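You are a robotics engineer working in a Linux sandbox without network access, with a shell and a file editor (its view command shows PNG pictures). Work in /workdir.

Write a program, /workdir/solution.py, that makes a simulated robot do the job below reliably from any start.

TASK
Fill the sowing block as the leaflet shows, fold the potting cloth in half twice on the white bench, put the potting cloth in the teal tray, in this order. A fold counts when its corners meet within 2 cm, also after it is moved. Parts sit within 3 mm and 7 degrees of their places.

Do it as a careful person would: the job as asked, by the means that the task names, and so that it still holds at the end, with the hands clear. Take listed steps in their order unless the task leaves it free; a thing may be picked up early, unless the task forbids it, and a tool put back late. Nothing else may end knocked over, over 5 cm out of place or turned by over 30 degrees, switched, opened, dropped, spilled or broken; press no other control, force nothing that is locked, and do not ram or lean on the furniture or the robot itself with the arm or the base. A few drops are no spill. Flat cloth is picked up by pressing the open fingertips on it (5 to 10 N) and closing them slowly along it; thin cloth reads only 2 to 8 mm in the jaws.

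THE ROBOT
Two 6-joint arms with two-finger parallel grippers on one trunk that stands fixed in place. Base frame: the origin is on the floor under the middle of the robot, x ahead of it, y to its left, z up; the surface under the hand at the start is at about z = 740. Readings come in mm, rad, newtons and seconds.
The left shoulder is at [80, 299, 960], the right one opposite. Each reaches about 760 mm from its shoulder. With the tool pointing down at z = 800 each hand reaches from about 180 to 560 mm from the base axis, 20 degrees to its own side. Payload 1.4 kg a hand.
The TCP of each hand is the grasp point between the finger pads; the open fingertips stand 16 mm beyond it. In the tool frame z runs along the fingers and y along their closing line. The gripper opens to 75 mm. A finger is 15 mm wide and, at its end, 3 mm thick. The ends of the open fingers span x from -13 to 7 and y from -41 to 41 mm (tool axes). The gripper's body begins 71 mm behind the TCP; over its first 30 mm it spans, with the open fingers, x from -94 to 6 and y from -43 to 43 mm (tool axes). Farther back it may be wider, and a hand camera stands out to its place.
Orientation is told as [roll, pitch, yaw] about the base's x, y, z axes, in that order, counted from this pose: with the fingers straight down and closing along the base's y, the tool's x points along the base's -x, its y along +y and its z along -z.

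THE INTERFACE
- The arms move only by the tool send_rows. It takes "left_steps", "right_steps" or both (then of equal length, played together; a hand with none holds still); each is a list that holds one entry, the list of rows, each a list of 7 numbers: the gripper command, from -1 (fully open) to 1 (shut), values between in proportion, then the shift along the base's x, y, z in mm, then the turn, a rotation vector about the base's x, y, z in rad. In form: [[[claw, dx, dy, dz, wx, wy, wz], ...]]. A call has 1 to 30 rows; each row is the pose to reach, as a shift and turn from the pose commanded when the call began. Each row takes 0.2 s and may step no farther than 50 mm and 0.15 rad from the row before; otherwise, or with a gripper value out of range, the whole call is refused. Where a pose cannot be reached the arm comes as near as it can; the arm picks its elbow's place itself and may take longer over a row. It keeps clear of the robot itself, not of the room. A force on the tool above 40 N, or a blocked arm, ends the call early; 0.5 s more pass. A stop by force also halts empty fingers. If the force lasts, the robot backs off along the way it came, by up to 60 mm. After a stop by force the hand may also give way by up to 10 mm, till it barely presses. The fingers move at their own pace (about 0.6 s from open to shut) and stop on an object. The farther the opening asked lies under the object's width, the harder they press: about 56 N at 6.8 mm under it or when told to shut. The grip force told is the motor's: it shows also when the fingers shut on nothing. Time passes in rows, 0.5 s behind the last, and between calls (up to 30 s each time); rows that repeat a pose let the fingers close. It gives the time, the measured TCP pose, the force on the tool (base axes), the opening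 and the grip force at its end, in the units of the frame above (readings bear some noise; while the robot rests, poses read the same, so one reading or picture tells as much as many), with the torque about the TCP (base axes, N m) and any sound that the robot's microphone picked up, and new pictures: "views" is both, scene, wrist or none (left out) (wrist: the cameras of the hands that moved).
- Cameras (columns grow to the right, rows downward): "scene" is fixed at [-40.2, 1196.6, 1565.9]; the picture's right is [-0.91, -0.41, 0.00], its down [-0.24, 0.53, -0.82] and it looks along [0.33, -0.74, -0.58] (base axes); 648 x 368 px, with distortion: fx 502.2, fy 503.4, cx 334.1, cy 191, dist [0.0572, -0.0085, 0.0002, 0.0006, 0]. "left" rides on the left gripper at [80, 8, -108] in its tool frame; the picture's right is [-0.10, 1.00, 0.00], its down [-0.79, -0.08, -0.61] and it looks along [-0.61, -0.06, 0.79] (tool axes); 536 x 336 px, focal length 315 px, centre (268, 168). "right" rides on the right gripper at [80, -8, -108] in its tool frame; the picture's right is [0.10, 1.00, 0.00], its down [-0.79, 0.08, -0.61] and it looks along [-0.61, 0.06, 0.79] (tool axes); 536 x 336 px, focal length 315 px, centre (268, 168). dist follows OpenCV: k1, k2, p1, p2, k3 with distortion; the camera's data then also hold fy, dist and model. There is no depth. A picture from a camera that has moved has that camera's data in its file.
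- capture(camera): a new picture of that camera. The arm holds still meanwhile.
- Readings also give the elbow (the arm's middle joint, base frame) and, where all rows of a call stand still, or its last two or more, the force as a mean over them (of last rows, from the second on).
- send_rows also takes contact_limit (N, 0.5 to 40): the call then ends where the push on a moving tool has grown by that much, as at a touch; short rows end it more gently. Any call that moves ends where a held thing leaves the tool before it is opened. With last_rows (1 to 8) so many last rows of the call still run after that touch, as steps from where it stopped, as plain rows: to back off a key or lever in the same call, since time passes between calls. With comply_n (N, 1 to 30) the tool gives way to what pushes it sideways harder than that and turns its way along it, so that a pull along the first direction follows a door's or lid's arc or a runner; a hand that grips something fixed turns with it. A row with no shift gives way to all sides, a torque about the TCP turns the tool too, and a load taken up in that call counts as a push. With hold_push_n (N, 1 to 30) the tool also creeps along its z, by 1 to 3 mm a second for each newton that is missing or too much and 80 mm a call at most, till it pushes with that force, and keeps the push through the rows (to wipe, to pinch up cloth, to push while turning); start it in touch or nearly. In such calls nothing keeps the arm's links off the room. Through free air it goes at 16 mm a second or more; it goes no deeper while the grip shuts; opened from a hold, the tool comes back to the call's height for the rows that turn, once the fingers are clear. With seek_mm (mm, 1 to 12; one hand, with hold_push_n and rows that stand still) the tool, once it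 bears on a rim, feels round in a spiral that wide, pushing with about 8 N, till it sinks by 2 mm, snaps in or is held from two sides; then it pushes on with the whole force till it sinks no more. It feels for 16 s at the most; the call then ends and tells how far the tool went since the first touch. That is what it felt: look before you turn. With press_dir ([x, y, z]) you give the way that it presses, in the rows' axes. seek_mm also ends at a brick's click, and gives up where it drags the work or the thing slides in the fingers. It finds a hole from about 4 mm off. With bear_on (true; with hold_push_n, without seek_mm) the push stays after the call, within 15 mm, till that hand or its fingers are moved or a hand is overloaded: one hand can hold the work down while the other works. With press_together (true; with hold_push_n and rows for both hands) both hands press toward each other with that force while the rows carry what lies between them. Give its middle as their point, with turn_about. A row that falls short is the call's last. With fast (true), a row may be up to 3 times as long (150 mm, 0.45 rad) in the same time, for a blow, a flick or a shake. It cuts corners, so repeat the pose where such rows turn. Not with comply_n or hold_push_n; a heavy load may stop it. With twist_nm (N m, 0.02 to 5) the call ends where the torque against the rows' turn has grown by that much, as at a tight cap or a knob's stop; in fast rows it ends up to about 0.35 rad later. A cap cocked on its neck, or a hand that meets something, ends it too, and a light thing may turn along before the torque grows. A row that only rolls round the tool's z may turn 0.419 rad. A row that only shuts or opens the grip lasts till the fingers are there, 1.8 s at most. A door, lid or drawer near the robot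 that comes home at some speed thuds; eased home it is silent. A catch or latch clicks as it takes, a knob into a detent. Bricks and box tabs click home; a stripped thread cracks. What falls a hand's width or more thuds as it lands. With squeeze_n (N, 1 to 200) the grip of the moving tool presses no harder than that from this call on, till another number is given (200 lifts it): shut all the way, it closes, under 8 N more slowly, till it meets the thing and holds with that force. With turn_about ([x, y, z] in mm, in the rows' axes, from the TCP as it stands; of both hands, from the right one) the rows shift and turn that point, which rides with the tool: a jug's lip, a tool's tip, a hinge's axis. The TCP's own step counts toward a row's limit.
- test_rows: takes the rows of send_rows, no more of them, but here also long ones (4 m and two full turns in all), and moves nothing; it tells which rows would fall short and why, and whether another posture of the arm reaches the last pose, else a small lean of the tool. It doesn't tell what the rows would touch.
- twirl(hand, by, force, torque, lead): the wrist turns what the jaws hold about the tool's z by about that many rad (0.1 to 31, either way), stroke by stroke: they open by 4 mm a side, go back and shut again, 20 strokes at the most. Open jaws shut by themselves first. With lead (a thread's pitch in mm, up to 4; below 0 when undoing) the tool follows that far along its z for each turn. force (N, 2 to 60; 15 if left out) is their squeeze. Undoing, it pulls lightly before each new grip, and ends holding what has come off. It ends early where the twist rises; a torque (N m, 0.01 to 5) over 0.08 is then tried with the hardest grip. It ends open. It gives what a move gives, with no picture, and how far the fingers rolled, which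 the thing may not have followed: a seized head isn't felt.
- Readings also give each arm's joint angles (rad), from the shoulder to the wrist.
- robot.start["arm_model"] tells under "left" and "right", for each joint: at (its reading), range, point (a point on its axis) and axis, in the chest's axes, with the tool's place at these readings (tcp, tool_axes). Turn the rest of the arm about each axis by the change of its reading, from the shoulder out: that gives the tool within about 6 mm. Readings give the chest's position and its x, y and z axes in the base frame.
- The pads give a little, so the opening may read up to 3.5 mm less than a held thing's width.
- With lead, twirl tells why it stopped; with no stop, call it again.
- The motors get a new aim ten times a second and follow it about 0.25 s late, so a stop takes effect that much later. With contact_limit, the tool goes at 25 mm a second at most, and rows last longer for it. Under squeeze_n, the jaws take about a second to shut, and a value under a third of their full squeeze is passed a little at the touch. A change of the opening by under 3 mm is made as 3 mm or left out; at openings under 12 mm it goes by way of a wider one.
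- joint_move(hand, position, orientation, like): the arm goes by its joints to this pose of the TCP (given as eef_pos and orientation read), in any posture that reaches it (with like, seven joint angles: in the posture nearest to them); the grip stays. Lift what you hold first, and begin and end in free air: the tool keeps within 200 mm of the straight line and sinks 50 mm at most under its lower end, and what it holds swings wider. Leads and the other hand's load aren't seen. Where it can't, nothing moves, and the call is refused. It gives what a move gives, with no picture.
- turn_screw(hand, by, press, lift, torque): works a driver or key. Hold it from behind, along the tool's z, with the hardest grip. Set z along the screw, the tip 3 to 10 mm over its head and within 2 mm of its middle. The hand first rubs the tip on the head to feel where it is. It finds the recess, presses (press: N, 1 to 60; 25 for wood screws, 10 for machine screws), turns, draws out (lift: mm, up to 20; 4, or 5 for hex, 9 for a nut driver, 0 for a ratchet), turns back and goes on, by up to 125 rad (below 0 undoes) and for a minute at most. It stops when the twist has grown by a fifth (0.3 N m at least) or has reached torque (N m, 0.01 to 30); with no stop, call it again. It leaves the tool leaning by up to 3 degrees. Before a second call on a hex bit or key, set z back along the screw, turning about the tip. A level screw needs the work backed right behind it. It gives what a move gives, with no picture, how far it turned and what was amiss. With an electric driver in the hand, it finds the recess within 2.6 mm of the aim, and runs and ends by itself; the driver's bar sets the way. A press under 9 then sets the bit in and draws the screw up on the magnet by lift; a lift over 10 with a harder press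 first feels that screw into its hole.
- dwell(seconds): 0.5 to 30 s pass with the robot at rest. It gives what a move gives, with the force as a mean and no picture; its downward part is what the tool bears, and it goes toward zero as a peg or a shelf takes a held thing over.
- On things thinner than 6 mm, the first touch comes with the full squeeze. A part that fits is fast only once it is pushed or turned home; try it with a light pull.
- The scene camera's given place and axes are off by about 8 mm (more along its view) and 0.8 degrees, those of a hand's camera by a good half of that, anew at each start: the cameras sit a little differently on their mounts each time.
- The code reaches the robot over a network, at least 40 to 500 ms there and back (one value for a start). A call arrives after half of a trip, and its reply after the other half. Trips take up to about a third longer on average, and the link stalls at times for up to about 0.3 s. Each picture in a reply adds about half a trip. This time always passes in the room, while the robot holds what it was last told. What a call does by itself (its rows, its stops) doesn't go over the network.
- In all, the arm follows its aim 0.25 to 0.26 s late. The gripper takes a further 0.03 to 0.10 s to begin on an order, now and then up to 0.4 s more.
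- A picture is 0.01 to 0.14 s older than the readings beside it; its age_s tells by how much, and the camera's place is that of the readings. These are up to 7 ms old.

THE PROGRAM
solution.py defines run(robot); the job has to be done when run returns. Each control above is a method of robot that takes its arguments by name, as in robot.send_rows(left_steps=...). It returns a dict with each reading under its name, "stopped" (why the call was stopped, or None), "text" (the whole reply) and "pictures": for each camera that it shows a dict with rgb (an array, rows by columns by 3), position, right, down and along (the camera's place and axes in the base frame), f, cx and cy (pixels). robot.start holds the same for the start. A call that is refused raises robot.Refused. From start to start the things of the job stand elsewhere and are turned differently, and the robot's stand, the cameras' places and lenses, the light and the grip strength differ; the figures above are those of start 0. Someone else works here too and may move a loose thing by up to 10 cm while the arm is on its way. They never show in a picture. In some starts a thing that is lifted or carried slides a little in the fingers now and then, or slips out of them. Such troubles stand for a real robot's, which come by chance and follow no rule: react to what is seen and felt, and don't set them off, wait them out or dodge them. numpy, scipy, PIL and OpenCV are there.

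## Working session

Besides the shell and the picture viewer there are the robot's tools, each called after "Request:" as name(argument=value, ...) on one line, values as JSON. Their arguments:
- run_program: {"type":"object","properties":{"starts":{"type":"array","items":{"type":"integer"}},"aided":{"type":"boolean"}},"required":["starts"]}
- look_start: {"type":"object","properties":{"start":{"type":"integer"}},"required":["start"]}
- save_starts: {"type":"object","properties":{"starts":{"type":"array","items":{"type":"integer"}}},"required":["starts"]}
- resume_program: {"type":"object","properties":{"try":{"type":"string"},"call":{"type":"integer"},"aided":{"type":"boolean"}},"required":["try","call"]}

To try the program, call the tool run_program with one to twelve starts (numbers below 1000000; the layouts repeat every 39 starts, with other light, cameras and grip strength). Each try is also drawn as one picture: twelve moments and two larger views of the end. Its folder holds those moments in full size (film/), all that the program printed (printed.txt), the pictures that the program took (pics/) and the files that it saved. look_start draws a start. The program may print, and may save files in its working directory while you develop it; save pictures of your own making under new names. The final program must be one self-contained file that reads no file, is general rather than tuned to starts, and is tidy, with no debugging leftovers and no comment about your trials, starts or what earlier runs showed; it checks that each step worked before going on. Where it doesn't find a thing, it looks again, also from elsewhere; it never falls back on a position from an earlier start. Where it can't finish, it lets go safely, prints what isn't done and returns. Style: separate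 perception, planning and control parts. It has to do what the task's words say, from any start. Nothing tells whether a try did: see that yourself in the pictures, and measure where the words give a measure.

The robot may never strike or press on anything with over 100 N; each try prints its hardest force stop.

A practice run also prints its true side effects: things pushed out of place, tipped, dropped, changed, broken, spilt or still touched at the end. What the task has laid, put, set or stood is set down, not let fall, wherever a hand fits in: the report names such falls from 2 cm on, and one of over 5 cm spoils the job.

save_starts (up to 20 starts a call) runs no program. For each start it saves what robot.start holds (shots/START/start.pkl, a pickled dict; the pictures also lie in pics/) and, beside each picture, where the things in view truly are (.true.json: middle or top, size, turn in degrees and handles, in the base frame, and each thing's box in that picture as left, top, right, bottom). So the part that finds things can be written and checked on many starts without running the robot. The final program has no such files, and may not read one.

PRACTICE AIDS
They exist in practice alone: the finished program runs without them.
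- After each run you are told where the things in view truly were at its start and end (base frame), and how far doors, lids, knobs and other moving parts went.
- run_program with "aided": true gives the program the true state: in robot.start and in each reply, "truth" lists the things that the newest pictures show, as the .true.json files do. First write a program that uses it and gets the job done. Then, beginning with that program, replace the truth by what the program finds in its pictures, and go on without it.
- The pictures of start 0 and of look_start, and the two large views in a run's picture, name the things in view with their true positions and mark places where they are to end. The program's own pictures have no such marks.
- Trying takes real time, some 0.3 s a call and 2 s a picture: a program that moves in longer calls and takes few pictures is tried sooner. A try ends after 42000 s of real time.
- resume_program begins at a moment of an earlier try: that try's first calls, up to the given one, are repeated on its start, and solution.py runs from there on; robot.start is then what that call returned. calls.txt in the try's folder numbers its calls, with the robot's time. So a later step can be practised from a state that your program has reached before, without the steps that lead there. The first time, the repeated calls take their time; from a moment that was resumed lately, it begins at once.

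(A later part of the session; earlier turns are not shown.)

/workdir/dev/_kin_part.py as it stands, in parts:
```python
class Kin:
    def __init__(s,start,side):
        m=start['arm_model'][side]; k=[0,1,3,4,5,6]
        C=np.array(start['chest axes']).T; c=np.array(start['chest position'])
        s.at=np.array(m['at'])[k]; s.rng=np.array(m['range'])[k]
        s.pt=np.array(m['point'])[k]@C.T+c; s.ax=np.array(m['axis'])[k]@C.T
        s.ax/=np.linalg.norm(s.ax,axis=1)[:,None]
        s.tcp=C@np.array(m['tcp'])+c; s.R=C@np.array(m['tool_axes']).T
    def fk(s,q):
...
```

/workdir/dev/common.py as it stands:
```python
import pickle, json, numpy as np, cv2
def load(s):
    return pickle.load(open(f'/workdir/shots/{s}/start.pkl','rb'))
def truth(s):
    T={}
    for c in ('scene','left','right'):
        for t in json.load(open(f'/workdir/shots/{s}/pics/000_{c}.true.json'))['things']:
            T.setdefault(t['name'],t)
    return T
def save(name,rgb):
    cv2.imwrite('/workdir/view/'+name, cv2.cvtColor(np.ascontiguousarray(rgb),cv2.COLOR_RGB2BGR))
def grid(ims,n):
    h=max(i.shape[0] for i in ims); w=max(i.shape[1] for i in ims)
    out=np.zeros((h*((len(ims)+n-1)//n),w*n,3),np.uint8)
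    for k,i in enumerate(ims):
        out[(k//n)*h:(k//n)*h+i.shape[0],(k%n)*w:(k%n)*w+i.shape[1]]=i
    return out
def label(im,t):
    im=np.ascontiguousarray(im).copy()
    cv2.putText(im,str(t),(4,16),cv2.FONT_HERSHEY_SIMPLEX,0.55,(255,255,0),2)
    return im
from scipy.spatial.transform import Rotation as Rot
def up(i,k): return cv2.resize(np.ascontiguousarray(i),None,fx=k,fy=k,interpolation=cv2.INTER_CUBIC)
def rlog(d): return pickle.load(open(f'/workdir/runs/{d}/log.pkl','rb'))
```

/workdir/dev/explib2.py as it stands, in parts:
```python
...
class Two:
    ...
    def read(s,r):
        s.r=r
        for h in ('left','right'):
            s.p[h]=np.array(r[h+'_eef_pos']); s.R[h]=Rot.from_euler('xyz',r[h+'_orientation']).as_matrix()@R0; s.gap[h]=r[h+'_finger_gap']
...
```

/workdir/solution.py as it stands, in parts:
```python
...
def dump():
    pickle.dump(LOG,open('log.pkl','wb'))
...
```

```bash
mkdir -p /workdir/src; cd /workdir/src; cat > 00_head.py <<'EOF'
"""Fill the sowing block, fold the potting cloth twice and put it in the teal tray.

Lengths are in mm and angles in rad. Poses are 4x4 matrices, in the base frame unless said otherwise.
The file runs from geometry and the models of the things through perception, planning and control to the job.
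"""
import itertools
from dataclasses import dataclass

import cv2
import numpy as np
from scipy.optimize import least_squares
from scipy.spatial.transform import Rotation

DEG = np.pi / 180
UP = np.array([0.0, 0.0, 1.0])


class Failure(Exception):
    """A step that did not work."""


# ======================================================================================================
# Geometry
# ======================================================================================================

def rot(vector):
    return Rotation.from_rotvec(vector).as_matrix()


def rotvec(matrix):
    return Rotation.from_matrix(matrix).as_rotvec()


def unit(vectors):
    return vectors / np.maximum(np.linalg.norm(vectors, axis=-1, keepdims=True), 1e-9)


def wrap(angle):
    return (angle + np.pi) % (2 * np.pi) - np.pi


def heading(vector):
    return np.arctan2(vector[..., 1], vector[..., 0])


def grid_of(*axes):
    """All combinations of the values on the axes, one to a row."""
    return np.stack(np.meshgrid(*axes, indexing="ij"), -1).reshape(-1, len(axes)).astype(float)


def about(axis, angles):
    """Turns about a coordinate axis, for one angle or an array of them."""
    i, j = (axis + 1) % 3, (axis + 2) % 3
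    turns = np.zeros(np.shape(angles) + (3, 3))
    turns[..., axis, axis] = 1
    turns[..., i, i] = turns[..., j, j] = np.cos(angles)
    turns[..., j, i] = np.sin(angles)
    turns[..., i, j] = -np.sin(angles)
    return turns


def pose_of(position, axes=np.eye(3)):
    position = np.asarray(position, float)
    pose = np.zeros(np.broadcast_shapes(position.shape[:-1], axes.shape[:-2]) + (4, 4))
    pose[..., :3, :3], pose[..., :3, 3], pose[..., 3, 3] = axes, position, 1
    return pose


def apply(pose, points):
    """Points given in the pose's frame, in the outer frame; a stack of poses gives a stack of points."""
    points = np.asarray(points, float)
    origin = pose[..., :3, 3] if points.ndim == 1 else pose[..., None, :3, 3]
    return points @ np.swapaxes(pose[..., :3, :3], -1, -2) + origin


def nudged(pose, twist):
    """The pose shifted by twist[:3] and turned about its own origin by twist[3:], in outer axes."""
    return pose_of(pose[:3, 3] + twist[:3], rot(twist[3:]) @ pose[:3, :3])


def twist_between(start, end):
    return np.r_[end[:3, 3] - start[:3, 3], rotvec(end[:3, :3] @ start[:3, :3].T)]


def shifted(pose, shift):
    return pose_of(pose[..., :3, 3] + shift, pose[..., :3, :3])


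def tool_pose(position, yaw=0.0, tilt=0.0, lean=0.0):
    """Fingers down and closing across the yaw; tilt points them ahead, lean to the left."""
    return pose_of(position, about(2, yaw) @ about(0, lean) @ about(1, np.pi - np.asarray(tilt)))


def poses_between(start, end, step, turn=0.12):
    """Evenly spaced poses after start up to end."""
    twist = twist_between(start, end)
    count = max(1, int(np.ceil(max(np.linalg.norm(twist[:3]) / step, np.linalg.norm(twist[3:]) / turn))))
    return [nudged(start, twist * k / count) for k in range(1, count + 1)]


class Kinematics:
    """An arm as heading, shoulder, elbow, wrist pitch, wrist swing and roll; works on stacks of poses."""

    LIMITS = np.array([[-2.4, 2.4], [-1.45, 1.95], [0.36, 2.7], [-1.2, 1.72], [-1.45, 1.45], [-1.93, 1.93]])

    def __init__(self, start, side):
        model = start["arm_model"][side]
        points, axes = np.array(model["point"]), np.array(model["axis"])
        wrist = points[5] + axes[5] * ((points[6] - points[5]) @ axes[5])
        self.base = np.array(start["chest position"]) + [points[0, 0], points[0, 1], points[1, 2]]
        self.setback = np.linalg.norm((points[1] - points[0])[:2])
        self.links = np.linalg.norm([points[3] - points[1], points[4] - points[3], wrist - points[4]], axis=1)
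        self.hand = np.array(model["tool_axes"]) @ (model["tcp"] - wrist)

    def chain(self, joints):
        """The places of shoulder, elbow, wrist pitch joint and wrist centre."""
        pitch = np.cumsum(joints[..., 1:4], -1)
        zero = np.zeros_like(pitch[..., :1])
        out = self.setback + np.cumsum(np.concatenate([zero, self.links * np.sin(pitch)], -1), -1)
        up = np.cumsum(np.concatenate([zero, self.links * np.cos(pitch)], -1), -1)
        return self.base + np.stack([out * np.cos(joints[..., :1]), out * np.sin(joints[..., :1]), up], -1)

    def forward(self, joints):
        axes = (about(2, joints[..., 0]) @ about(1, joints[..., 1:4].sum(-1))
                @ about(0, joints[..., 4]) @ about(2, joints[..., 5]))
        return pose_of(self.chain(joints)[..., 3, :] + axes @ self.hand, axes)

    def inverse(self, pose):
        wrist = apply(pose, -self.hand) - self.base
        bearing = heading(wrist)
        axes = about(2, -bearing) @ pose[..., :3, :3]
        pitch = np.arctan2(axes[..., 0, 2], axes[..., 2, 2]) % (2 * np.pi)
        swing = -np.arcsin(np.clip(axes[..., 1, 2], -1, 1))
        roll = np.arctan2(axes[..., 1, 0], axes[..., 1, 1])
        upper, fore, last = self.links
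        out = np.hypot(wrist[..., 0], wrist[..., 1]) - self.setback - last * np.sin(pitch)
        up = wrist[..., 2] - last * np.cos(pitch)
        elbow = np.arccos(np.clip((out**2 + up**2 - upper**2 - fore**2) / (2 * upper * fore), -1, 1))
        shoulder = np.arctan2(out, up) - np.arctan2(fore * np.sin(elbow), upper + fore * np.cos(elbow))
        return np.stack([bearing, shoulder, elbow, pitch - shoulder - elbow, swing, roll], -1)

    def levers(self, joints):
        """How hard the hand's weight turns each joint, in units of a 300 mm lever."""
        pose, chain = self.forward(joints), self.chain(joints)
        arms = apply(pose, [-44.0, 0.0, -130.0])[..., None, :] - chain
        plane = about(2, joints[..., 0])
        swing_axis = (plane @ about(1, joints[..., 1:4].sum(-1)))[..., 0]
        axes = np.stack([plane[..., 1]] * 3 + [swing_axis], -2)
        levers = np.zeros(joints.shape)
        levers[..., 1:5] = (np.cross(arms, -UP) * axes).sum(-1) / 300
        return levers
EOF
cd ../dev; cat > t3.py <<'EOF'
exec(open('../src/00_head.py').read())
from common import load,rlog
import pickle
np.set_printoptions(precision=3,suppress=True,linewidth=170)
for s in (0,4):
    st=load(s)
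    for h in ('left','right'):
        K=Kinematics(st,h); T=pose_of(st[h+'_eef_pos'],Rotation.from_euler('xyz',st[h+'_orientation']).as_matrix()@about(1,np.pi))
        q=K.inverse(T); print(K.base,K.setback,K.links,K.hand,q,st[h+'_joint angles'],abs(K.forward(q)-T).max(),K.levers(q))
out=pickle.load(open('calib.pkl','rb'))
for run,rows in out.items():
    K=Kinematics(rlog(run)[0][4],'left'); D=[]
    for x in rows:
        r=x['r']; T=pose_of(r['left_eef_pos'],Rotation.from_euler('xyz',r['left_orientation']).as_matrix()@about(1,np.pi)); q=K.inverse(T)
        D.append(np.r_[q*[-1,1,1,1,1,-1]-x['q'],q*[-1,1,1,1,-1,1]-x['q'],abs(K.forward(q)-T).max()])
    print(np.mean(D,0),np.std(D,0))
EOF
python3 t3.py
```

```text
[ 60.1 300.  959.9] 20.012246250733575 [264.05  252.282  74.078] [ 44.069  -0.029 166.272] [-0.033 -0.069  1.477  1.738  0.005 -0.035] [0.031, -0.07, 0.0, 1.717, 1.497, 1.566, 0.033] 2.2737367544323206e-13 [ 0.     0.768  0.828 -0.002 -0.001  0.   ]
[  60.1 -300.   959.9] 20.00624902374255 [263.945 252.254  73.999] [ 43.953   0.034 166.315] [0.902 0.564 0.917 1.658 0.003 0.9  ] [0.902, 0.564, 0.0, 1.159, 1.417, 1.574, 0.901] 1.1368683772161603e-13 [ 0.     1.309  0.839  0.001 -0.     0.   ]
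[ 60.  300.2 960. ] 20.000999975001243 [264.    252.246  73.966] [ 43.955  -0.03  166.251] [ 0.862  0.056  1.592  1.488 -0.008  0.866] [-0.862, 0.056, 0.0, 1.833, 1.248, 1.58, -0.866] 2.842170943040401e-14 [0.    0.89  0.841 0.002 0.001 0.   ]
[  60.  -299.8  960. ] 20.03222404028071 [263.975 252.324  73.97 ] [ 44.025  -0.01  166.321] [0.828 0.415 1.148 1.582 0.003 0.826] [0.829, 0.415, 0.0, 1.386, 1.342, 1.574, 0.827] 1.1368683772161603e-13 [ 0.     1.194  0.84  -0.001 -0.     0.   ]
[ 0.     0.    -0.241  0.241 -1.597  0.     0.     0.    -0.241  0.241 -1.571 -0.389  0.   ] [0.001 0.001 0.001 0.001 0.603 0.001 0.001 0.001 0.001 0.001 0.001 2.127 0.   ]
[ 0.     0.    -0.241  0.241 -1.504  0.     0.     0.    -0.241  0.241 -1.571 -0.082  0.   ] [0.001 0.001 0.001 0.001 0.473 0.001 0.001 0.001 0.001 0.001 0.001 1.922 0.   ]
[ 0.     0.001 -0.242  0.241 -1.615  0.     0.     0.001 -0.242  0.241 -1.571 -0.435  0.   ] [0.001 0.001 0.001 0.001 0.596 0.001 0.001 0.001 0.001 0.001 0.001 2.053 0.   ]
```

```bash
cd /workdir/dev; cat > t4.py <<'EOF'
exec(open('../src/00_head.py').read())
from common import load,truth
np.set_printoptions(precision=0,suppress=True,linewidth=170)
for s in range(39):
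    T=truth(s); b=T['sowing block']; l=T.get('sowing leaflet'); K=Kinematics(load(s),'left')
    B=pose_of([*b['centre'][:2],768],about(2,b['yaw']*DEG)); H=apply(B,[[x,y,45] for y in(30,-30) for x in(-102,-51,0,51,102)])
    def need(p):
        for t in range(0,70,2):
            y=heading(p-K.base); q=K.inverse(tool_pose(p,y,t*DEG))
            if q[2]>.36: return t
    P=[t for n,t in T.items() if 'tube' in n or n.split()[-1] in('tamper','blower','brush','bottle','dibber')]
    out=f"{s} blk {b['centre'][:2]} {b['yaw']} holes tilt {min(map(need,H))}-{max(map(need,H))} parts({len(P)}) tilt {max(need(np.r_[p['centre'][:2],790]) for p in P)}"
    if l:
        n=about(2,l['yaw']*DEG)[:,1]; c=np.array(l['centre']); cs=apply(B,[[x,y,0] for x in(-128,128) for y in(-58,58)])
        out+=f" leaf {c[:2]} {l['yaw']} {l['size']} dist blk {((c-cs)@n).min():.0f} parts {min((c-np.array(p['centre']))@n for p in P):.0f}"
    print(out)
EOF
python3 t4.py
```

```text
0 blk [530.0, 283.0] -99.0 holes tilt 0-12 parts(10) tilt 0
1 blk [525.0, 223.0] -90.0 holes tilt 0-14 parts(10) tilt 6
2 blk [602.0, 335.0] -88.0 holes tilt 10-26 parts(10) tilt 8
3 blk [620.0, 237.0] -78.0 holes tilt 10-38 parts(10) tilt 0
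4 blk [640.0, 317.0] 103.0 holes tilt 16-40 parts(10) tilt 0
5 blk [552.0, 247.0] -92.0 holes tilt 0-16 parts(10) tilt 30
6 blk [507.0, 291.0] 82.0 holes tilt 0-6 parts(10) tilt 0
7 blk [617.0, 266.0] -76.0 holes tilt 8-36 parts(10) tilt 2
8 blk [572.0, 481.0] 84.0 holes tilt 2-34 parts(10) tilt 0
9 blk [547.0, 344.0] -95.0 holes tilt 0-18 parts(10) tilt 0
10 blk [654.0, 307.0] -89.0 holes tilt 22-38 parts(10) tilt 12
11 blk [598.0, 337.0] -72.0 holes tilt 6-30 parts(10) tilt 10
12 blk [676.0, 299.0] -73.0 holes tilt 22-50 parts(10) tilt 4
13 blk [623.0, 280.0] -88.0 holes tilt 14-32 parts(10) tilt 38
14 blk [530.0, 311.0] 97.0 holes tilt 0-12 parts(10) tilt 2 leaf [745. 326.] -91.0 [420.0, 193.0, 265.0] dist blk 139 parts 259
15 blk [513.0, 250.0] -90.0 holes tilt 0-8 parts(10) tilt 20
16 blk [499.0, 247.0] -96.0 holes tilt 0-4 parts(10) tilt 0
17 blk [620.0, 345.0] -100.0 holes tilt 10-36 parts(10) tilt 0
18 blk [513.0, 250.0] -90.0 holes tilt 0-8 parts(10) tilt 16 leaf [744. 192.] -92.0 [420.0, 193.0, 265.0] dist blk 170 parts 145
19 blk [643.0, 310.0] -115.0 holes tilt 12-44 parts(10) tilt 20
20 blk [619.0, 312.0] -78.0 holes tilt 12-34 parts(10) tilt 0
21 blk [612.0, 335.0] -94.0 holes tilt 12-32 parts(10) tilt 0
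22 blk [524.0, 335.0] -103.0 holes tilt 0-14 parts(10) tilt 0
23 blk [634.0, 317.0] -136.0 holes tilt 2-48 parts(10) tilt 2
24 blk [531.0, 337.0] 89.0 holes tilt 0-12 parts(10) tilt 0 leaf [726. 252.] -91.0 [420.0, 193.0, 265.0] dist blk 138 parts 301
25 blk [549.0, 258.0] -95.0 holes tilt 0-14 parts(10) tilt 0
26 blk [670.0, 392.0] -77.0 holes tilt 26-46 parts(10) tilt 8
27 blk [557.0, 412.0] 93.0 holes tilt 0-22 parts(10) tilt 10
28 blk [558.0, 395.0] -99.0 holes tilt 0-24 parts(10) tilt 0
29 blk [637.0, 342.0] 97.0 holes tilt 18-36 parts(10) tilt 4
30 blk [552.0, 238.0] -86.0 holes tilt 0-20 parts(10) tilt 0
31 blk [596.0, 343.0] 101.0 holes tilt 8-28 parts(10) tilt 0
32 blk [576.0, 399.0] -85.0 holes tilt 6-24 parts(10) tilt 14
33 blk [576.0, 253.0] -86.0 holes tilt 2-24 parts(10) tilt 0
34 blk [552.0, 298.0] -108.0 holes tilt 0-20 parts(10) tilt 4 leaf [771. 245.] -90.0 [420.0, 193.0, 265.0] dist blk 124 parts 252
35 blk [615.0, 282.0] -87.0 holes tilt 12-30 parts(10) tilt 0
36 blk [524.0, 271.0] -84.0 holes tilt 0-12 parts(9) tilt 0
37 blk [576.0, 251.0] -100.0 holes tilt 4-22 parts(10) tilt 12
38 blk [637.0, 417.0] -99.0 holes tilt 14-44 parts(10) tilt 10
```

```bash
cd /workdir/dev; cat > t5.py <<'EOF'
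from common import *
np.set_printoptions(precision=2,suppress=True,linewidth=170)
def white(im):
    p=im.reshape(-1,3).astype(float)+1; v=p.mean(1); ok=(p.max(1)/p.min(1)<1.35)&(v>0.6*np.percentile(v,90))
    return np.median(p[ok],0),ok.mean()
for run in ('005_start24','005_start9'):
    L=[l for l in rlog(run) if l[0][0]=='v']
    print([int(white(l[4]['pictures']['left']['rgb'])[0][1]) for l in L]); print([int(l[4]['pictures']['left']['rgb'].mean()) for l in L])
W=np.array([white(load(s)['pictures']['left']['rgb'])[0] for s in range(39)]); print(W[:,1].astype(int),(W[:,0]/W[:,1]),(W[:,2]/W[:,1]))
L=rlog('010_start5')+rlog('009_start5'); print([ (int(l[1]['pictures']['right']['rgb'][30:80,240:300,0].mean()),int(l[1]['pictures']['right']['rgb'].mean())) for l in L if 'right' in l[1].get('pictures',{})][:14])
EOF
python3 t5.py
```

```text
[161, 158, 168, 161, 165, 165, 168, 167, 174, 159, 174, 163, 152, 163, 152, 167, 159, 140, 174, 171, 174, 176, 175, 184, 182, 192, 185, 151, 168, 161, 158, 183, 171, 180, 170, 190]
[107, 113, 114, 112, 113, 107, 108, 106, 107, 113, 115, 113, 111, 112, 106, 119, 112, 98, 110, 109, 113, 114, 113, 119, 117, 124, 122, 106, 121, 114, 108, 118, 113, 115, 109, 123]
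[188, 182, 194, 177, 190, 192, 201, 168, 213, 177, 184, 169, 167, 190, 179, 191, 170, 212, 184, 179, 189, 189, 197, 189, 185, 177, 177, 174, 181, 182, 205, 205, 187, 188, 190, 197]
[130, 134, 129, 127, 140, 134, 134, 114, 134, 129, 127, 120, 129, 132, 127, 134, 121, 143, 124, 124, 126, 131, 132, 128, 125, 123, 134, 131, 135, 122, 136, 137, 125, 133, 130, 133]
[193 194 161 160 185 167 180 183 204 204 211 185 162 190 168 176 170 187 158 160 186 163 159 159 178 198 233 176 173 150 158 208 189 172 173 160 193 160 167] [1.09 1.07 1.04 1.06 1.1  1.04 1.02 1.08 1.01 1.04 1.05 0.98 1.11 1.03 1.06 1.03 1.06 1.   1.08 1.01 1.11 1.06 1.03 1.07 1.04 1.01 1.04 1.   0.99 1.05 1.03 1.08 1.09
 1.05 1.08 1.01 1.06 1.02 1.03] [0.93 0.92 0.95 0.98 0.97 0.97 0.96 0.95 0.97 0.96 0.96 1.   0.91 0.98 0.95 0.96 0.89 1.01 0.94 1.02 0.92 0.93 0.93 0.95 0.93 0.99 0.94 0.95 1.   1.   0.99 0.9  0.99
 0.96 0.95 0.96 0.98 0.94 0.98]
[(161, 116), (167, 95), (166, 100), (168, 114), (160, 108), (165, 117), (161, 116), (148, 111), (131, 107), (143, 109), (147, 115), (160, 114), (162, 113), (122, 97)]
```

```bash
cd /workdir/src; cat > 10_things.py <<'EOF'


# ======================================================================================================
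# The things: hand, block and parts
# ======================================================================================================

BENCH = 740.0


def line_points(start, end, step):
    """Points along a line, away from its ends, and its direction at each."""
    start, end = np.asarray(start, float), np.asarray(end, float)
    count = max(2, int(np.linalg.norm(end - start) / step))
    shares = np.arange(1, count + 1)[:, None] / (count + 1)
    return start + (end - start) * shares, np.tile(unit(end - start), (count, 1))


def joined(pieces):
    return tuple(np.concatenate(column) for column in zip(*pieces))


class Hand:
    """The gripper's shape in the tool frame."""

    OPEN = 75.0
    TIP = 16.0
    FINGER_OUTLINE = np.array([[6.4, 23, -50], [6, 7.2, -11.3], [5.9, 2.4, 16], [5, 0, 16], [-5.2, 0, 16],
                               [-17.2, 0, 2.9], [-40.7, 0, -33]])

    @classmethod
    def outline(cls, gap):
        corners = [(cls.FINGER_OUTLINE + [0, gap / 2, 0]) * [1, side, 1] for side in (1, -1)]
        return joined(line_points(a, b, 2.5) for finger in corners for a, b in zip(finger, finger[1:]))

    @classmethod
    def hulls(cls, gap):
        """Convex pieces that together cover what the hand's own camera sees of it."""
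        tip = [[6, 0, 16], [6, 2.4, 16], [-5.2, 0, 16], [-17.2, 0, 2.9], [6, 7.2, -11.3], [6, 0, -11.3], [-27, 0, -12]]
        root = [[6, 7.2, -11.3], [6, 0, -11.3], [-27, 0, -12], [6.4, 23, -50], [6.4, 24, -70], [6, 0, -70], [-65, 0, -70]]
        plate = grid_of([8, -30], [-70, 70], [-59, -75])
        return [(np.array(piece) + [0, gap / 2, 0]) * [1, side, 1] for piece in (tip, root) for side in (1, -1)] + [plate]

    @classmethod
    def balls(cls, gap):
        """Rows of x, y, z and radius that fill the fingers, the body and the camera."""
        rows = []
        for z in (14.5, 9, 2, -6, -15, -25, -36, -48, -58):
            back = np.interp(z, [-47, -33, -14, 4, 16], [-88, -58, -38, -19, -7])
            radius = np.interp(z, [-50, -11, 16], [23, 7.2, 2.6]) / 2
            for x in np.linspace(back + radius, 6 - radius, int((6 - back) / (4 + radius)) + 1):
                rows += [[x, side * (gap / 2 + radius), z, radius] for side in (1, -1)]
        rows += [[x, y, -77, 15] for x in (-82, -57, -32, -7) for y in (-42, -14, 14, 42)]
        rows += [[x, 0, -122, 9] for x in (0, 18, 36, 54, 72)]
        return np.array(rows + [[90, 0, -122, 24], [-44, 0, -115, 36], [-44, 0, -185, 70]])


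class Block:
    """The sowing block. Its frame lies in the middle of its top, with y toward the colour marks."""

    HALF = np.array([128.0, 58.0])
    HEIGHT = 28.0
    TOP = BENCH + HEIGHT
    CHAMFER = 1.2
    HOLES = np.array([[x, y, 0.0] for y in (30, -30) for x in (-102, -51, 0, 51, 102)])
    BORES = np.array([24, 24, 24, 24, 24, 38, 32, 28, 31, 26]) / 2
    CORNERS = np.c_[HALF * [[-1, -1], [1, -1], [1, 1], [-1, 1]], np.zeros(4)]

    @classmethod
    def outline(cls, eye):
        """The edges seen from a point: points and directions."""
        pieces = []
        for a, b in zip(cls.CORNERS, np.roll(cls.CORNERS, -1, 0)):
            pieces.append(line_points(a, b, 4))
            if (eye - a) @ np.cross(b - a, UP) > 0:
                pieces.append(line_points(a - cls.HEIGHT * UP, b - cls.HEIGHT * UP, 4))
        for hole in cls.HOLES[:5]:
            mark = hole + [[-12, 16.5, 0.2], [12, 16.5, 0.2], [12, 25, 0.2], [-12, 25, 0.2]]
            pieces += [line_points(a, b, 3) for a, b in zip(mark, np.roll(mark, -1, 0))]
        turns = about(2, np.arange(24) * np.pi / 12)
        for hole, bore in zip(cls.HOLES, cls.BORES):
            inner = hole + turns[..., 0] * bore - cls.CHAMFER * UP
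            covered = ((eye - inner) * turns[..., 0]).sum(1) > (eye - inner)[:, 2]
            pieces.append((np.where(covered[:, None], hole + turns[..., 0] * (bore + cls.CHAMFER), inner), turns[..., 1]))
        return joined(pieces)

    @classmethod
    def hull(cls):
        return np.r_[cls.CORNERS, cls.CORNERS - cls.HEIGHT * UP]

    @classmethod
    def distance(cls, points):
        """Distance from points in the block's frame to its body."""
        beyond = np.abs(points + cls.HEIGHT / 2 * UP) - np.r_[cls.HALF, cls.HEIGHT / 2]
        return np.linalg.norm(np.maximum(beyond, 0), axis=-1) + np.minimum(beyond.max(-1), 0)
EOF
cat > 20_see.py <<'EOF'


# ======================================================================================================
# Perception: pictures and edges
# ======================================================================================================

def sample(image, pixels):
    """The image's values at sub-pixel places of any array shape; zero outside."""
    flat = np.zeros((-(-max(pixels.size, 2) // 1024) * 512, 2), np.float32)
    count = pixels.size // 2
    flat[:count] = pixels.reshape(-1, 2)
    values = cv2.remap(image, flat.reshape(-1, 512, 2), None, cv2.INTER_LINEAR)
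    return values.reshape(len(flat), -1)[:count].reshape(pixels.shape[:-1] + image.shape[2:])


def soft(value, low, high):
    """0 at low, 1 at high, linear between."""
    return np.clip((value - low) / (high - low), 0, 1).astype(np.float32)


class Lens:
    """A pinhole camera model."""

    def __init__(self, picture):
        self.focal = picture["f"]
        self.centre = np.array([picture["cx"], picture["cy"]]) - 0.5
        self.shape = picture["rgb"].shape[:2]

    def project(self, camera, points):
        local = apply(np.linalg.inv(camera), points)
        pixels = local[..., :2] / np.maximum(local[..., 2:], 1.0) * self.focal + self.centre
        return np.clip(pixels, -5000, 5000)

    def free_of(self, camera, hulls, margin=3):
        """1 where none of the convex bodies covers the picture, with a margin in pixels."""
        free = np.ones(self.shape, np.uint8)
        for hull in hulls:
            if apply(np.linalg.inv(camera), hull)[:, 2].min() > 5:
                cv2.fillConvexPoly(free, cv2.convexHull(np.round(self.project(camera, hull)).astype(np.int32)), 0)
        kernel = np.ones((2 * margin + 1,) * 2, np.uint8)
        return cv2.erode(free, kernel, borderType=cv2.BORDER_CONSTANT, borderValue=0).astype(np.float32)


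class View:
    """A picture of a hand camera, with colours told relative to the bench's white."""

    def __init__(self, picture, rig, joints, gap):
        self.rig, self.lens, self.joints, self.gap = rig, rig.lens, joints, gap
        rgb = picture["rgb"].astype(np.float32)
        self.edges = cv2.GaussianBlur(np.sqrt(rgb + 8), (0, 0), 0.7)
        self.place()
        smooth = cv2.GaussianBlur(rgb, (0, 0), 0.8) + 6
        relative = smooth / self.bench_white(smooth)
        self.light = relative.mean(2)
        self.red = np.log(relative[..., 0] / relative[..., 1])
        self.blue = np.log(relative[..., 2] / relative[..., 1])

    def place(self):
        """Take the camera's pose from the rig's present calibration."""
        self.tool = self.rig.tool(self.joints)
        self.camera = self.tool @ self.rig.mount
        self.free = self.lens.free_of(self.rig.mount, Hand.hulls(self.gap))

    def bench_white(self, rgb):
        pixels = grid_of(np.arange(0, self.lens.shape[1], 4), np.arange(0, self.lens.shape[0], 4))
        colours, spots = sample(rgb, pixels), self.on_plane(pixels, BENCH)
        plain = ((sample(self.free, pixels) > 0.5) & (colours.max(1) < 1.35 * colours.min(1)) & (colours[:, 1] > 100)
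                 & (np.abs(spots[:, 0] - 450) < 300) & (np.abs(spots[:, 1]) < 650))
        if plain.sum() > 150:
            self.rig.white = np.median(colours[plain], 0)
        return self.rig.white

    def project(self, points):
        return self.lens.project(self.camera, points)

    def on_plane(self, pixels, height):
        rays = np.concatenate([(pixels - self.lens.centre) / self.lens.focal, np.ones_like(pixels[..., :1])], -1)
        rays = rays @ self.camera[:3, :3].T
        return self.camera[:3, 3] + rays * (height - self.camera[2, 3]) / np.minimum(rays[..., 2:], -1e-3)

    def free_of(self, hulls, margin=2):
        return self.free * self.lens.free_of(self.camera, hulls, margin)

    def normals(self, points, directions):
        """Pixels of points on an edge, and the edge's normals in the picture."""
        pixels = self.project(points)
        along = unit(self.project(points + directions * 0.5) - pixels)
        return pixels, along[..., ::-1] * [1, -1]

    def find_edges(self, pixels, normals, reach):
        """Offset and weight of the strongest colour edge within reach along each normal."""
        steps = np.arange(-reach - 0.5, reach + 0.51, 0.25)
        profile = sample(self.edges, pixels[:, None] + steps[:, None] * normals[:, None])
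        slope, steps = np.linalg.norm(profile[:, 4:] - profile[:, :-4], axis=2), steps[2:-2]
        peak, strength = slope.argmax(1), slope.max(1)
        crest = np.maximum(slope - 0.8 * strength[:, None], 0) * (np.abs(steps - steps[peak, None]) < 1.1)
        offsets = (crest * steps).sum(1) / (crest.sum(1) + 1e-9)
        return offsets, np.minimum(strength / 1.2, 1) * (peak > 0) * (peak < len(steps) - 1)


@dataclass
class Fit:
    pose: np.ndarray
    covariance: np.ndarray
    support: float
    count: int


def spread_of(shift, turn, axes=np.eye(3)):
    """Information matrix of a pose known to these standard deviations along and about the axes."""
    scaled = np.kron(np.eye(2), axes) / np.r_[np.broadcast_to(shift, 3), np.broadcast_to(turn, 3)]
    return scaled @ scaled.T


def align(sights, outline, pose, information, reaches, prior=None):
    """Move a thing's pose till its outline lies on the edges in the pictures.

    sights are pairs of a view and a mask of its usable pixels; information tells how firmly the pose is tied to
    the prior. The support is the share of the visible outline that ends on an edge.
    """
    prior = pose if prior is None else prior
    hessian, support, count = information, 0.0, 0
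    for reach in reaches:
        found = []
        for view, usable in sights:
            points, directions = outline(apply(np.linalg.inv(pose), view.camera[:3, 3]))
            pixels, normals = view.normals(apply(pose, points), directions @ pose[:3, :3].T)
            seen = sample(usable, pixels) > 0.99
            offsets, weights = view.find_edges(pixels[seen], normals[seen], reach)
            found.append((view, points[seen], pixels[seen] + normals[seen] * offsets[:, None], normals[seen], weights))
        weights = np.concatenate([entry[4] for entry in found])

        def misses(trial):
            return np.concatenate([((view.project(apply(trial, points)) - goals) * normals).sum(1)
                                   for view, points, goals, normals, _ in found])

        for _ in range(3):
            miss = misses(pose)
            slopes = np.array([(misses(nudged(pose, step)) - miss) / step.sum()
                               for step in np.diag([0.01] * 3 + [1e-4] * 3)])
            weighted = slopes * (weights**2 / (1 + (miss / max(reach / 4, 0.4))**2))
            hessian = weighted @ slopes.T + information
            pose = nudged(pose, -np.linalg.solve(hessian, weighted @ miss + information @ twist_between(prior, pose)))
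        count = len(weights)
        support = ((np.abs(misses(pose)) < 0.8) & (weights > 0.2)).sum() / max(count, 1)
    return Fit(pose, np.linalg.inv(hessian), support, count)


# ======================================================================================================
# Perception: the block, and what it tells about the arms
# ======================================================================================================

def search_block(view, usable, middle, span, yaws):
    """The likeliest level pose of the block's pattern of wood and holes, within span of middle."""
    cell = 4.0
    wood = soft(view.red, 0.15, 0.3) * soft(-view.blue, 0.15, 0.3) * soft(view.light, 0.17, 0.25) * soft(view.light, 0.8, 0.6)
    evidence = np.dstack([2 * wood - 1, 2 * soft(view.light, 0.3, 0.2) - 1]) * usable[..., None]
    offsets = np.arange(-(span + 160) // cell, (span + 160) // cell + 1) * cell
    spots = grid_of(middle[0] + offsets, middle[1] + offsets, [Block.TOP]).reshape(len(offsets), -1, 3)
    woods, darks = cv2.split(sample(evidence, view.project(spots)))
    stencil = grid_of(np.arange(-38, 39) * cell, np.arange(-38, 39) * cell, [0])
    inside = (np.abs(spots[..., :2] - middle[:2]) <= span).all(-1)
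    best = (-np.inf, None)
    for yaw in yaws:
        local = stencil @ about(2, yaw)
        rim = (np.linalg.norm(local[:, None] - Block.HOLES, axis=2) - Block.BORES).min(1)
        edge = (np.abs(local[:, :2]) - Block.HALF).max(1)
        zones = [(edge < -2) & (rim > 3), (edge > 4) & (edge < 14), rim < -3]
        top, around, holes = ((zone / zone.sum()).reshape(77, 77).astype(np.float32) for zone in zones)
        score = np.where(inside, cv2.filter2D(woods, -1, top - 0.5 * around) + cv2.filter2D(darks, -1, holes), -9)
        if score.max() > best[0]:
            best = (score.max(), pose_of(spots[np.unravel_index(score.argmax(), score.shape)], about(2, yaw)))
    return best[1]


class Rig:
    """Where an arm's tool and camera truly are, given its joint readings.

    The errors are a shift of the base, joint offsets, sag under the hand's weight and a twist of the tool.
    """

    SPREAD = np.r_[[4.0] * 3, np.array([1.2] * 5 + [3.0]) * DEG, [1.2 * DEG] * 4, [1.5] * 3, [0.4 * DEG] * 3]

    def __init__(self, start, side):
        picture = start["pictures"][side]
        self.kinematics, self.lens = Kinematics(start, side), Lens(picture)
        self.errors = np.zeros(len(self.SPREAD))
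        self.white = np.full(3, 180.0, np.float32)
        axes = rot(rotvec(np.array([picture["right"], picture["down"], picture["along"]]).T))
        self.mount = np.linalg.inv(read_pose(start, side)) @ pose_of(picture["position"], axes)

    def bend(self, joints, errors):
        return errors[3:9] + self.kinematics.levers(joints) * np.r_[0, errors[9:13], 0]

    def tool(self, joints, errors=None):
        errors = self.errors if errors is None else errors
        flange = self.kinematics.forward(joints + self.bend(joints, errors))
        return shifted(flange, errors[:3]) @ pose_of(errors[13:16], rot(errors[16:]))

    def joints_for(self, tool):
        """The readings at which the tool truly has this pose."""
        flange = shifted(tool, -self.errors[:3]) @ np.linalg.inv(pose_of(self.errors[13:16], rot(self.errors[16:])))
        true = self.kinematics.inverse(flange)
        return true - self.bend(true - self.bend(true, self.errors), self.errors)

    def fit_mount(self, view):
        """Correct the camera's place on the hand by the fingers' outline; tells whether that was found."""
        points, directions = Hand.outline(view.gap)
        pixels, normals = view.normals(apply(view.tool, points), directions @ view.tool[:3, :3].T)
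        grey = cv2.GaussianBlur(view.edges.mean(2), (0, 0), 2)
        slope = np.dstack([cv2.Sobel(grey, -1, 1, 0), cv2.Sobel(grey, -1, 0, 1)])
        shifts = grid_of(*[np.arange(-12, 12.1, 1.5)] * 3)
        across = (sample(slope, view.project(apply(view.tool, points + shifts[:, None]))) * normals).sum(2)
        guess = view.tool @ pose_of(shifts[np.minimum(np.abs(across), 3).sum(1).argmax()])
        fit = align([(view, self.lens.free_of(view.camera, []))], lambda eye: (points, directions), guess,
                    spread_of(8, 0.4 * DEG), (5, 3, 2, 1.5), view.tool)
        if fit.support > 0.6:
            self.mount = np.linalg.inv(fit.pose) @ view.camera
            view.place()
        return fit.support > 0.6


def read_pose(reply, side):
    axes = Rotation.from_euler("xyz", reply[side + "_orientation"]).as_matrix() @ about(1, np.pi)
    return pose_of(reply[side + "_eef_pos"], axes)


class Sighting:
    """The block's pose as one camera saw it, with the means to weigh a miss against it."""

    def __init__(self, view, fit):
        self.view, self.seen = view, np.linalg.inv(view.camera) @ fit.pose
        lever = fit.pose[:3, 3] - apply(view.tool, [0, 0, -170])
        play = np.block([[np.eye(3), np.cross(np.eye(3), lever).T], [np.zeros((3, 3)), np.eye(3)]])
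        play = play * np.r_[[0.5] * 3, [0.12 * DEG] * 3]
        self.whiten = np.linalg.inv(np.linalg.cholesky(fit.covariance + play @ play.T))

    def miss(self, errors, block):
        rig = self.view.rig
        return self.whiten @ twist_between(block, rig.tool(self.view.joints, errors) @ rig.mount @ self.seen)


def calibrate(rigs, sightings, block):
    """Fit the rigs' errors and the block's place to the sightings; gives the block and each sighting's miss."""
    size = len(Rig.SPREAD)

    def unpack(values):
        errors = {rig: values[3 + k * size:3 + (k + 1) * size] * Rig.SPREAD for k, rig in enumerate(rigs)}
        return errors, pose_of([values[0], values[1], Block.TOP], about(2, values[2] / 100))

    def misses(values):
        errors, pose = unpack(values)
        return np.concatenate([sighting.miss(errors[sighting.view.rig], pose) for sighting in sightings] + [values[3:]])

    guess = np.concatenate([block[:2, 3], [100 * heading(block[:3, 0])]] + [rig.errors / Rig.SPREAD for rig in rigs])
    solution = least_squares(misses, guess, loss="soft_l1", f_scale=2.5, max_nfev=15)
    errors, block = unpack(solution.x)
    for rig in rigs:
        rig.errors = errors[rig]
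    return block, np.linalg.norm(solution.fun[:6 * len(sightings)].reshape(-1, 6), axis=1)
EOF
```

```text
(no output)
```

```bash
cd /workdir/src; cat > 40_plan.py <<'EOF'


# ======================================================================================================
# Planning: reach, clearance, ways and viewpoints
# ======================================================================================================

def reachable(kinematics, joints):
    return ((joints > kinematics.LIMITS[:, 0]) & (joints < kinematics.LIMITS[:, 1])).all(-1)


def segment_distance(points, start, end):
    span = end - start
    share = np.clip(((points - start) * span).sum(-1) / (span * span).sum(-1), 0, 1)
    return np.linalg.norm(points - start - span * share[..., None], axis=-1)


def body_clearance(kinematics, joints):
    """Room between the hand and the robot's trunk and the arm's own links."""
    balls = np.array([[90, 0, -122, 24], [45, 0, -122, 9], [0, 0, 8, 20], [-10, 0, -72, 50], [-65, 0, -72, 50]])
    centres = apply(kinematics.forward(joints), balls[:, :3])
    chain = kinematics.chain(joints)[..., None, :]
    beyond = np.abs(centres - [-20, 0, 870]) - [180, 400, 35]
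    trunk = np.linalg.norm(np.maximum(beyond, 0), axis=-1)
    foot = segment_distance(centres, kinematics.base - 60 * UP, kinematics.base) - 55
    upper = segment_distance(centres, chain[..., 0, :, :], chain[..., 1, :, :]) - 42
    fore = segment_distance(centres, chain[..., 1, :, :], chain[..., 2, :, :]) - 38
    return (np.minimum.reduce([trunk, foot, upper, fore]) - balls[:, 3]).min(-1)


def joint_way(kinematics, start, end, step=40.0):
    """Evenly spaced joint values after start up to end, in steps that one row can take."""
    poses = kinematics.forward(np.linspace(start, end, 13))
    shift = np.linalg.norm(np.diff(poses[:, :3, 3], axis=0), axis=1).max()
    turn = np.linalg.norm(rotvec(poses[1:, :3, :3] @ np.swapaxes(poses[:-1, :3, :3], 1, 2)), axis=1).max()
    return np.linspace(start, end, int(12 * max(shift / step, turn / 0.125)) + 2)[1:]


class Lookouts:
    """Postures of an arm from which its camera looks down on the bench from a safe height."""

    def __init__(self, rig):
        self.rig, kinematics = rig, rig.kinematics
        side = np.sign(kinematics.base[1])
        table = grid_of(np.arange(220, 541, 53), side * np.arange(-40, 641, 68), (895, 940, 985, 1030),
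                        np.arange(-120, 121, 20) * DEG, np.arange(-22, 45, 11) * DEG)
        joints = kinematics.inverse(tool_pose(table[:, :3], table[:, 3], table[:, 4]))
        joints = joints[reachable(kinematics, joints) & (joints[:, 2] > 0.5)]
        self.joints = joints[body_clearance(kinematics, joints) > 25]

    def sight(self, points, gap):
        """For each posture and point: 1 if seen from close by, less from afar or at a slant, 0 if hidden."""
        lens, cameras = self.rig.lens, self.rig.tool(self.joints) @ self.rig.mount
        seen = sample(lens.free_of(self.rig.mount, Hand.hulls(gap), 18), lens.project(cameras, points))
        rays = cameras[:, None, :3, 3] - points
        distance = np.linalg.norm(rays, axis=2)
        behind_trunk = (points[:, 0] + rays[..., 0] * (905 - points[:, 2]) / rays[..., 2]) < 170
        return seen * ~behind_trunk * soft(distance, 800, 330) * soft(rays[..., 2] / distance, 0.3, 0.55)

    def covering(self, points, gap, count, taken=()):
        """Postures that together show the points best, each unlike the others and those taken before."""
        sight, need, chosen = self.sight(points, gap), np.ones(len(points)), list(taken)
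        for _ in range(count):
            novelty = np.ones(len(sight))
            for joints in chosen:
                novelty *= 1 - 0.7 * np.exp(-((self.joints - joints)**2).sum(1))
            best = (sight @ need * novelty).argmax()
            need *= 1 - 0.65 * sight[best]
            chosen.append(self.joints[best])
        return chosen[len(taken):]

    def spread(self, points, gap, count, taken):
        """Postures that show nearly all of the points and lie far apart in the joints."""
        sight = self.sight(points, gap).mean(1)
        pool, chosen = self.joints[sight > 0.72 * sight.max()], list(taken)
        for _ in range(count):
            apart = np.linalg.norm((pool[:, None] - np.array(chosen)) * [1.5, 1.5, 1, 1, 1.5, 0.7], axis=2)
            chosen.append(pool[apart.min(1).argmax()])
        return chosen[len(taken):]


def shortest_tour(start, stops):
    stops, tour = list(stops), [start]
    while stops:
        tour.append(stops.pop(int(np.argmin([np.abs(stop - tour[-1]).max() for stop in stops]))))
    return tour[1:]


def high_way(kinematics, start, end, floor=875.0):
    """Joint values from one raised posture to another, bowed upward as far as is needed to stay above floor."""
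    way, balls = joint_way(kinematics, start, end), Hand.balls(40)
    bow = np.sin(np.linspace(0, np.pi, len(way) + 1)[1:, None])
    best = (-np.inf, way)
    for back, out in itertools.product((0, 0.1, 0.2, 0.35), (0, 0.25, 0.5)):
        trial = way + bow * [0, -back, 0, -out, 0, 0]
        height = (apply(kinematics.forward(trial), balls[:, :3])[..., 2] - balls[:, 3]).min(1)
        room = min(height.min() - min(floor, height[0], height[-1]) + 5, body_clearance(kinematics, trial).min() - 8, 0)
        if room > best[0]:
            best = (room, trial)
    stops = np.r_[[start], best[1]]
    return np.concatenate([joint_way(kinematics, a, b, 48) for a, b in zip(stops, stops[1:])])
EOF
cat > 60_control.py <<'EOF'


# ======================================================================================================
# Control
# ======================================================================================================

class Arm:
    """One arm's readings and commands. The command leads the wanted joints by the lag that friction causes."""

    FRICTION = np.array([2.0, 4.0, 3.0, 2.5, 2.0, 2.0]) / 1000

    def __init__(self, start, side):
        self.side, self.rig = side, Rig(start, side)
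        self.kinematics = self.rig.kinematics
        self.read(start)
        self.take_stock()
        self.opening = self.gap

    def read(self, reply):
        self.joints = self.kinematics.inverse(read_pose(reply, self.side))
        self.gap = reply[self.side + "_finger_gap"]
        self.force = np.array(reply[self.side + "_contact_force"])

    def take_stock(self):
        """Go on from where the arm stands, as the robot does after a call that ended early."""
        self.command, self.lag, self.drift = self.joints, np.zeros(6), np.zeros(6)

    @property
    def pose(self):
        return self.rig.tool(self.joints)

    @property
    def wanted(self):
        return self.command - self.lag

    @property
    def goal(self):
        return self.rig.tool(self.wanted)

    def rows(self, commands, gaps):
        origin = self.kinematics.forward(self.command)
        return [[float(np.clip(1 - 2 * gap / Hand.OPEN, -1, 1)), *map(float, twist_between(origin, pose))]
                for pose, gap in zip(self.kinematics.forward(commands), gaps)]


class Body:
    """Moves the arms and takes their pictures."""

    def __init__(self, robot):
        self.robot = robot
        self.left, self.right = self.arms = Arm(robot.start, "left"), Arm(robot.start, "right")

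    def read(self, reply):
        for arm in self.arms:
            arm.read(reply)
        return reply

    def play(self, ways, gaps=None, rest=0, touching=False, **options):
        """Lead arms through wanted joint values while their fingers go evenly to new gaps.

        Tells whether all rows ran. In free air the lag is measured anew at the end.
        """
        count = max(len(way) for way in ways.values())
        tracks = {}
        for arm, way in ways.items():
            way = np.r_[way, np.repeat(way[-1:], count + rest - len(way), 0)]
            ahead = way[np.minimum(np.arange(len(way)) + 1, len(way) - 1)] - np.r_[[arm.wanted], way[:-1]]
            lags = []
            for step in ahead:
                drift = np.where(np.abs(step) > 0.0004, np.sign(step), arm.drift)
                arm.lag, arm.drift = arm.lag + arm.FRICTION * (drift - arm.drift), drift
                lags.append(arm.lag)
            gap = (gaps or {}).get(arm, arm.opening)
            tracks[arm] = way + lags, np.interp(np.arange(1, len(way) + 1), [0, count], [arm.opening, gap])
        for first in range(0, count + rest, 30):
            part = {arm: (commands[first:first + 30], widths[first:first + 30]) for arm, (commands, widths) in tracks.items()}
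            steps = {arm.side + "_steps": [arm.rows(*part[arm])] for arm in part}
            reply = self.read(self.robot.send_rows(views="none", **steps, **options))
            for arm, (commands, widths) in part.items():
                arm.command, arm.opening = commands[-1], widths[-1]
            if reply["stopped"] or "out of reach" in reply["text"]:
                for arm in part:
                    arm.take_stock()
                return False
        for arm in ways:
            if not touching:
                arm.lag = arm.command - arm.joints
        return True

    def line(self, arm, pose, step=30.0, gap=None, **options):
        """Move the tool straight to a pose."""
        way = arm.rig.joints_for(np.array(poses_between(arm.goal, pose, step)))
        return self.play({arm: way}, None if gap is None else {arm: gap}, **options)

    def travel(self, arm, joints, gap=None):
        """Go from one raised posture to another."""
        return self.play({arm: high_way(arm.kinematics, arm.wanted, joints)}, None if gap is None else {arm: gap}, rest=1)

    def look(self, arm):
        """A picture taken at rest."""
        for _ in range(3):
            before = arm.pose
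            reply = self.read(self.robot.capture(camera=arm.side))
            if np.abs(twist_between(before, arm.pose) * [1, 1, 1, 250, 250, 250]).max() < 1.2:
                break
        return View(reply["pictures"][arm.side], arm.rig, arm.joints, arm.gap)
EOF
cat > 70_survey.py <<'EOF'


# ======================================================================================================
# The job
# ======================================================================================================

class Workplace:
    """What is known of the things on the bench, and the looking that keeps it up to date."""

    def __init__(self, robot):
        self.body = Body(robot)
        self.left, self.right = self.body.arms
        self.lookouts = {arm: Lookouts(arm.rig) for arm in self.body.arms}
        self.block = None
        self.first_views = [View(robot.start["pictures"][arm.side], arm.rig, arm.joints, arm.gap) for arm in self.body.arms]

    def park(self, arm):
        side = np.sign(arm.kinematics.base[1])
        self.body.travel(arm, arm.kinematics.inverse(tool_pose([270, side * 520, 980], side * 0.5, 0.1)))

    def look_from(self, arm, joints, gap=0.0):
        self.body.travel(arm, joints, gap)
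        return self.body.look(arm)

    def fit_mounts(self):
        for arm, view in zip(self.body.arms, self.first_views):
            others = iter(self.lookouts[arm].covering(np.array([[400, arm.kinematics.base[1], BENCH]]), Hand.OPEN, 3))
            while not arm.rig.fit_mount(view):
                joints = next(others, None)
                if joints is None:
                    raise Failure(f"the {arm.side} camera does not show its fingers")
                view = self.look_from(arm, joints, Hand.OPEN)

    def sight_block(self, view):
        """The empty block in a picture of a camera that may be some degrees off; None if it is not there."""
        searches = [(np.array([590, 330]), 240, np.arange(0, 180, 4) * DEG)]
        if self.block is not None:
            searches.insert(0, (self.block[:2, 3], 60, heading(self.block[:3, 0]) + np.arange(-12, 13, 3) * DEG))
        for search in searches:
            guess = search_block(view, view.free, *search)
            fits = [align([(view, view.free)], Block.outline, guess @ pose_of([0, 0, 0], about(2, turn)),
                          spread_of(25, 4 * DEG), (8, 6, 4, 3, 2, 1.5)) for turn in (0, np.pi)]
            fit = max(fits, key=lambda fit: fit.support)
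            say('block',view.rig is self.left.rig,[round(f.support,2) for f in fits],fit.count,fit.pose[:3,3].round(1))  # DEV
            if fit.support > 0.65 and fit.count > 200:
                return fit
        return None

    def survey(self):
        """Find the block and calibrate both arms on it; gives the left camera's pictures."""
        self.fit_mounts()
        rigs, sightings, views = [arm.rig for arm in self.body.arms], [], []

        def note(view):
            views.append(view)
            fit = self.sight_block(view)
            if fit is not None:
                sightings.append(Sighting(view, fit))
                self.block, misses = calibrate(rigs, sightings, fit.pose)
                say('misses',misses.round(1))  # DEV

        self.park(self.right)
        area = grid_of(np.arange(450, 760, 40), np.arange(120, 600, 40), [Block.TOP])
        for joints in self.lookouts[self.left].covering(area, 0.0, 5):
            if self.block is None:
                note(self.look_from(self.left, joints))
        if self.block is None:
            raise Failure("the sowing block was not found")
        for arm, count in ((self.left, 7), (self.right, 7)):
            postures = self.lookouts[arm].spread(apply(self.block, np.r_[Block.HOLES, Block.CORNERS]), 0.0, count, [arm.joints])
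            for joints in shortest_tour(arm.joints, postures):
                note(self.look_from(arm, joints))
            self.park(arm)
        self.sightings=sightings  # DEV
        for view in views:
            view.place()
        return [view for view in views if view.rig is self.left.rig]
EOF
cd ../dev; cat > devhead.py <<'EOF'
import pickle, time, traceback
_TXT=open('log.txt','w'); _CLOCK=[0,0]
def say(*a): print(f'[{_CLOCK[0]} {_CLOCK[1]:.0f}s]',*a,file=_TXT,flush=True)
np.set_printoptions(precision=2,suppress=True,linewidth=200)
class Recorder:
    def __init__(s,robot):
        s.robot=robot; s.start=robot.start; s.Refused=robot.Refused; s.f=open('log.pkl','wb'); pickle.dump(('start',{},robot.start),s.f); s.T={}; s.note(robot.start)
    def note(s,r):
        for t in r.get('truth',[]): s.T[t['name']]=t
    def __getattr__(s,n):
        def call(**k):
            r=getattr(s.robot,n)(**k); pickle.dump((n,k,r),s.f); s.f.flush(); _CLOCK[0]+=1; _CLOCK[1]=r.get('time_s',_CLOCK[1]); s.note(r); s.last=r
            if r.get('stopped') or (n=='send_rows' and 'out of reach' in r['text']): say('STOP',r['stopped'],r['text'][:300])
            return r
        return call
EOF
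cat > build.sh <<'EOF'
#!/bin/bash
# build.sh [experiment.py] : dev build with recorder;  build.sh final : tidy build
cd /workdir
if [ "$1" = final ]; then cat src/*.py | grep -v '# DEV$' > solution.py; else
cat src/*.py dev/devhead.py > dev/lib.py
if [ -n "$1" ]; then cat dev/lib.py dev/$1 > solution.py; else cat dev/lib.py dev/devrun.py > solution.py; fi; fi
python3 -m py_compile solution.py
EOF
chmod +x build.sh
cat > x1.py <<'EOF'
def run(robot):
    robot=Recorder(robot); t=time.time()
    W=Workplace(robot); views=W.survey()
    area=grid_of(np.arange(170,720,30),np.arange(40,620,30),[BENCH+40])
    for j in shortest_tour(W.left.joints,W.lookouts[W.left].covering(area,0.,5)): views.append(W.look_from(W.left,j))
    for a in W.body.arms: say(a.rig.errors/Rig.SPREAD)
    say('block',W.block[:3,3],heading(W.block[:3,0])/DEG,robot.T['sowing block'],time.time()-t)
    pickle.dump(dict(block=W.block,rigs={a.side:(a.rig.errors,a.rig.mount) for a in W.body.arms}),open('cal.pkl','wb'))
EOF
./build.sh x1.py
```

```text
(no output)
```

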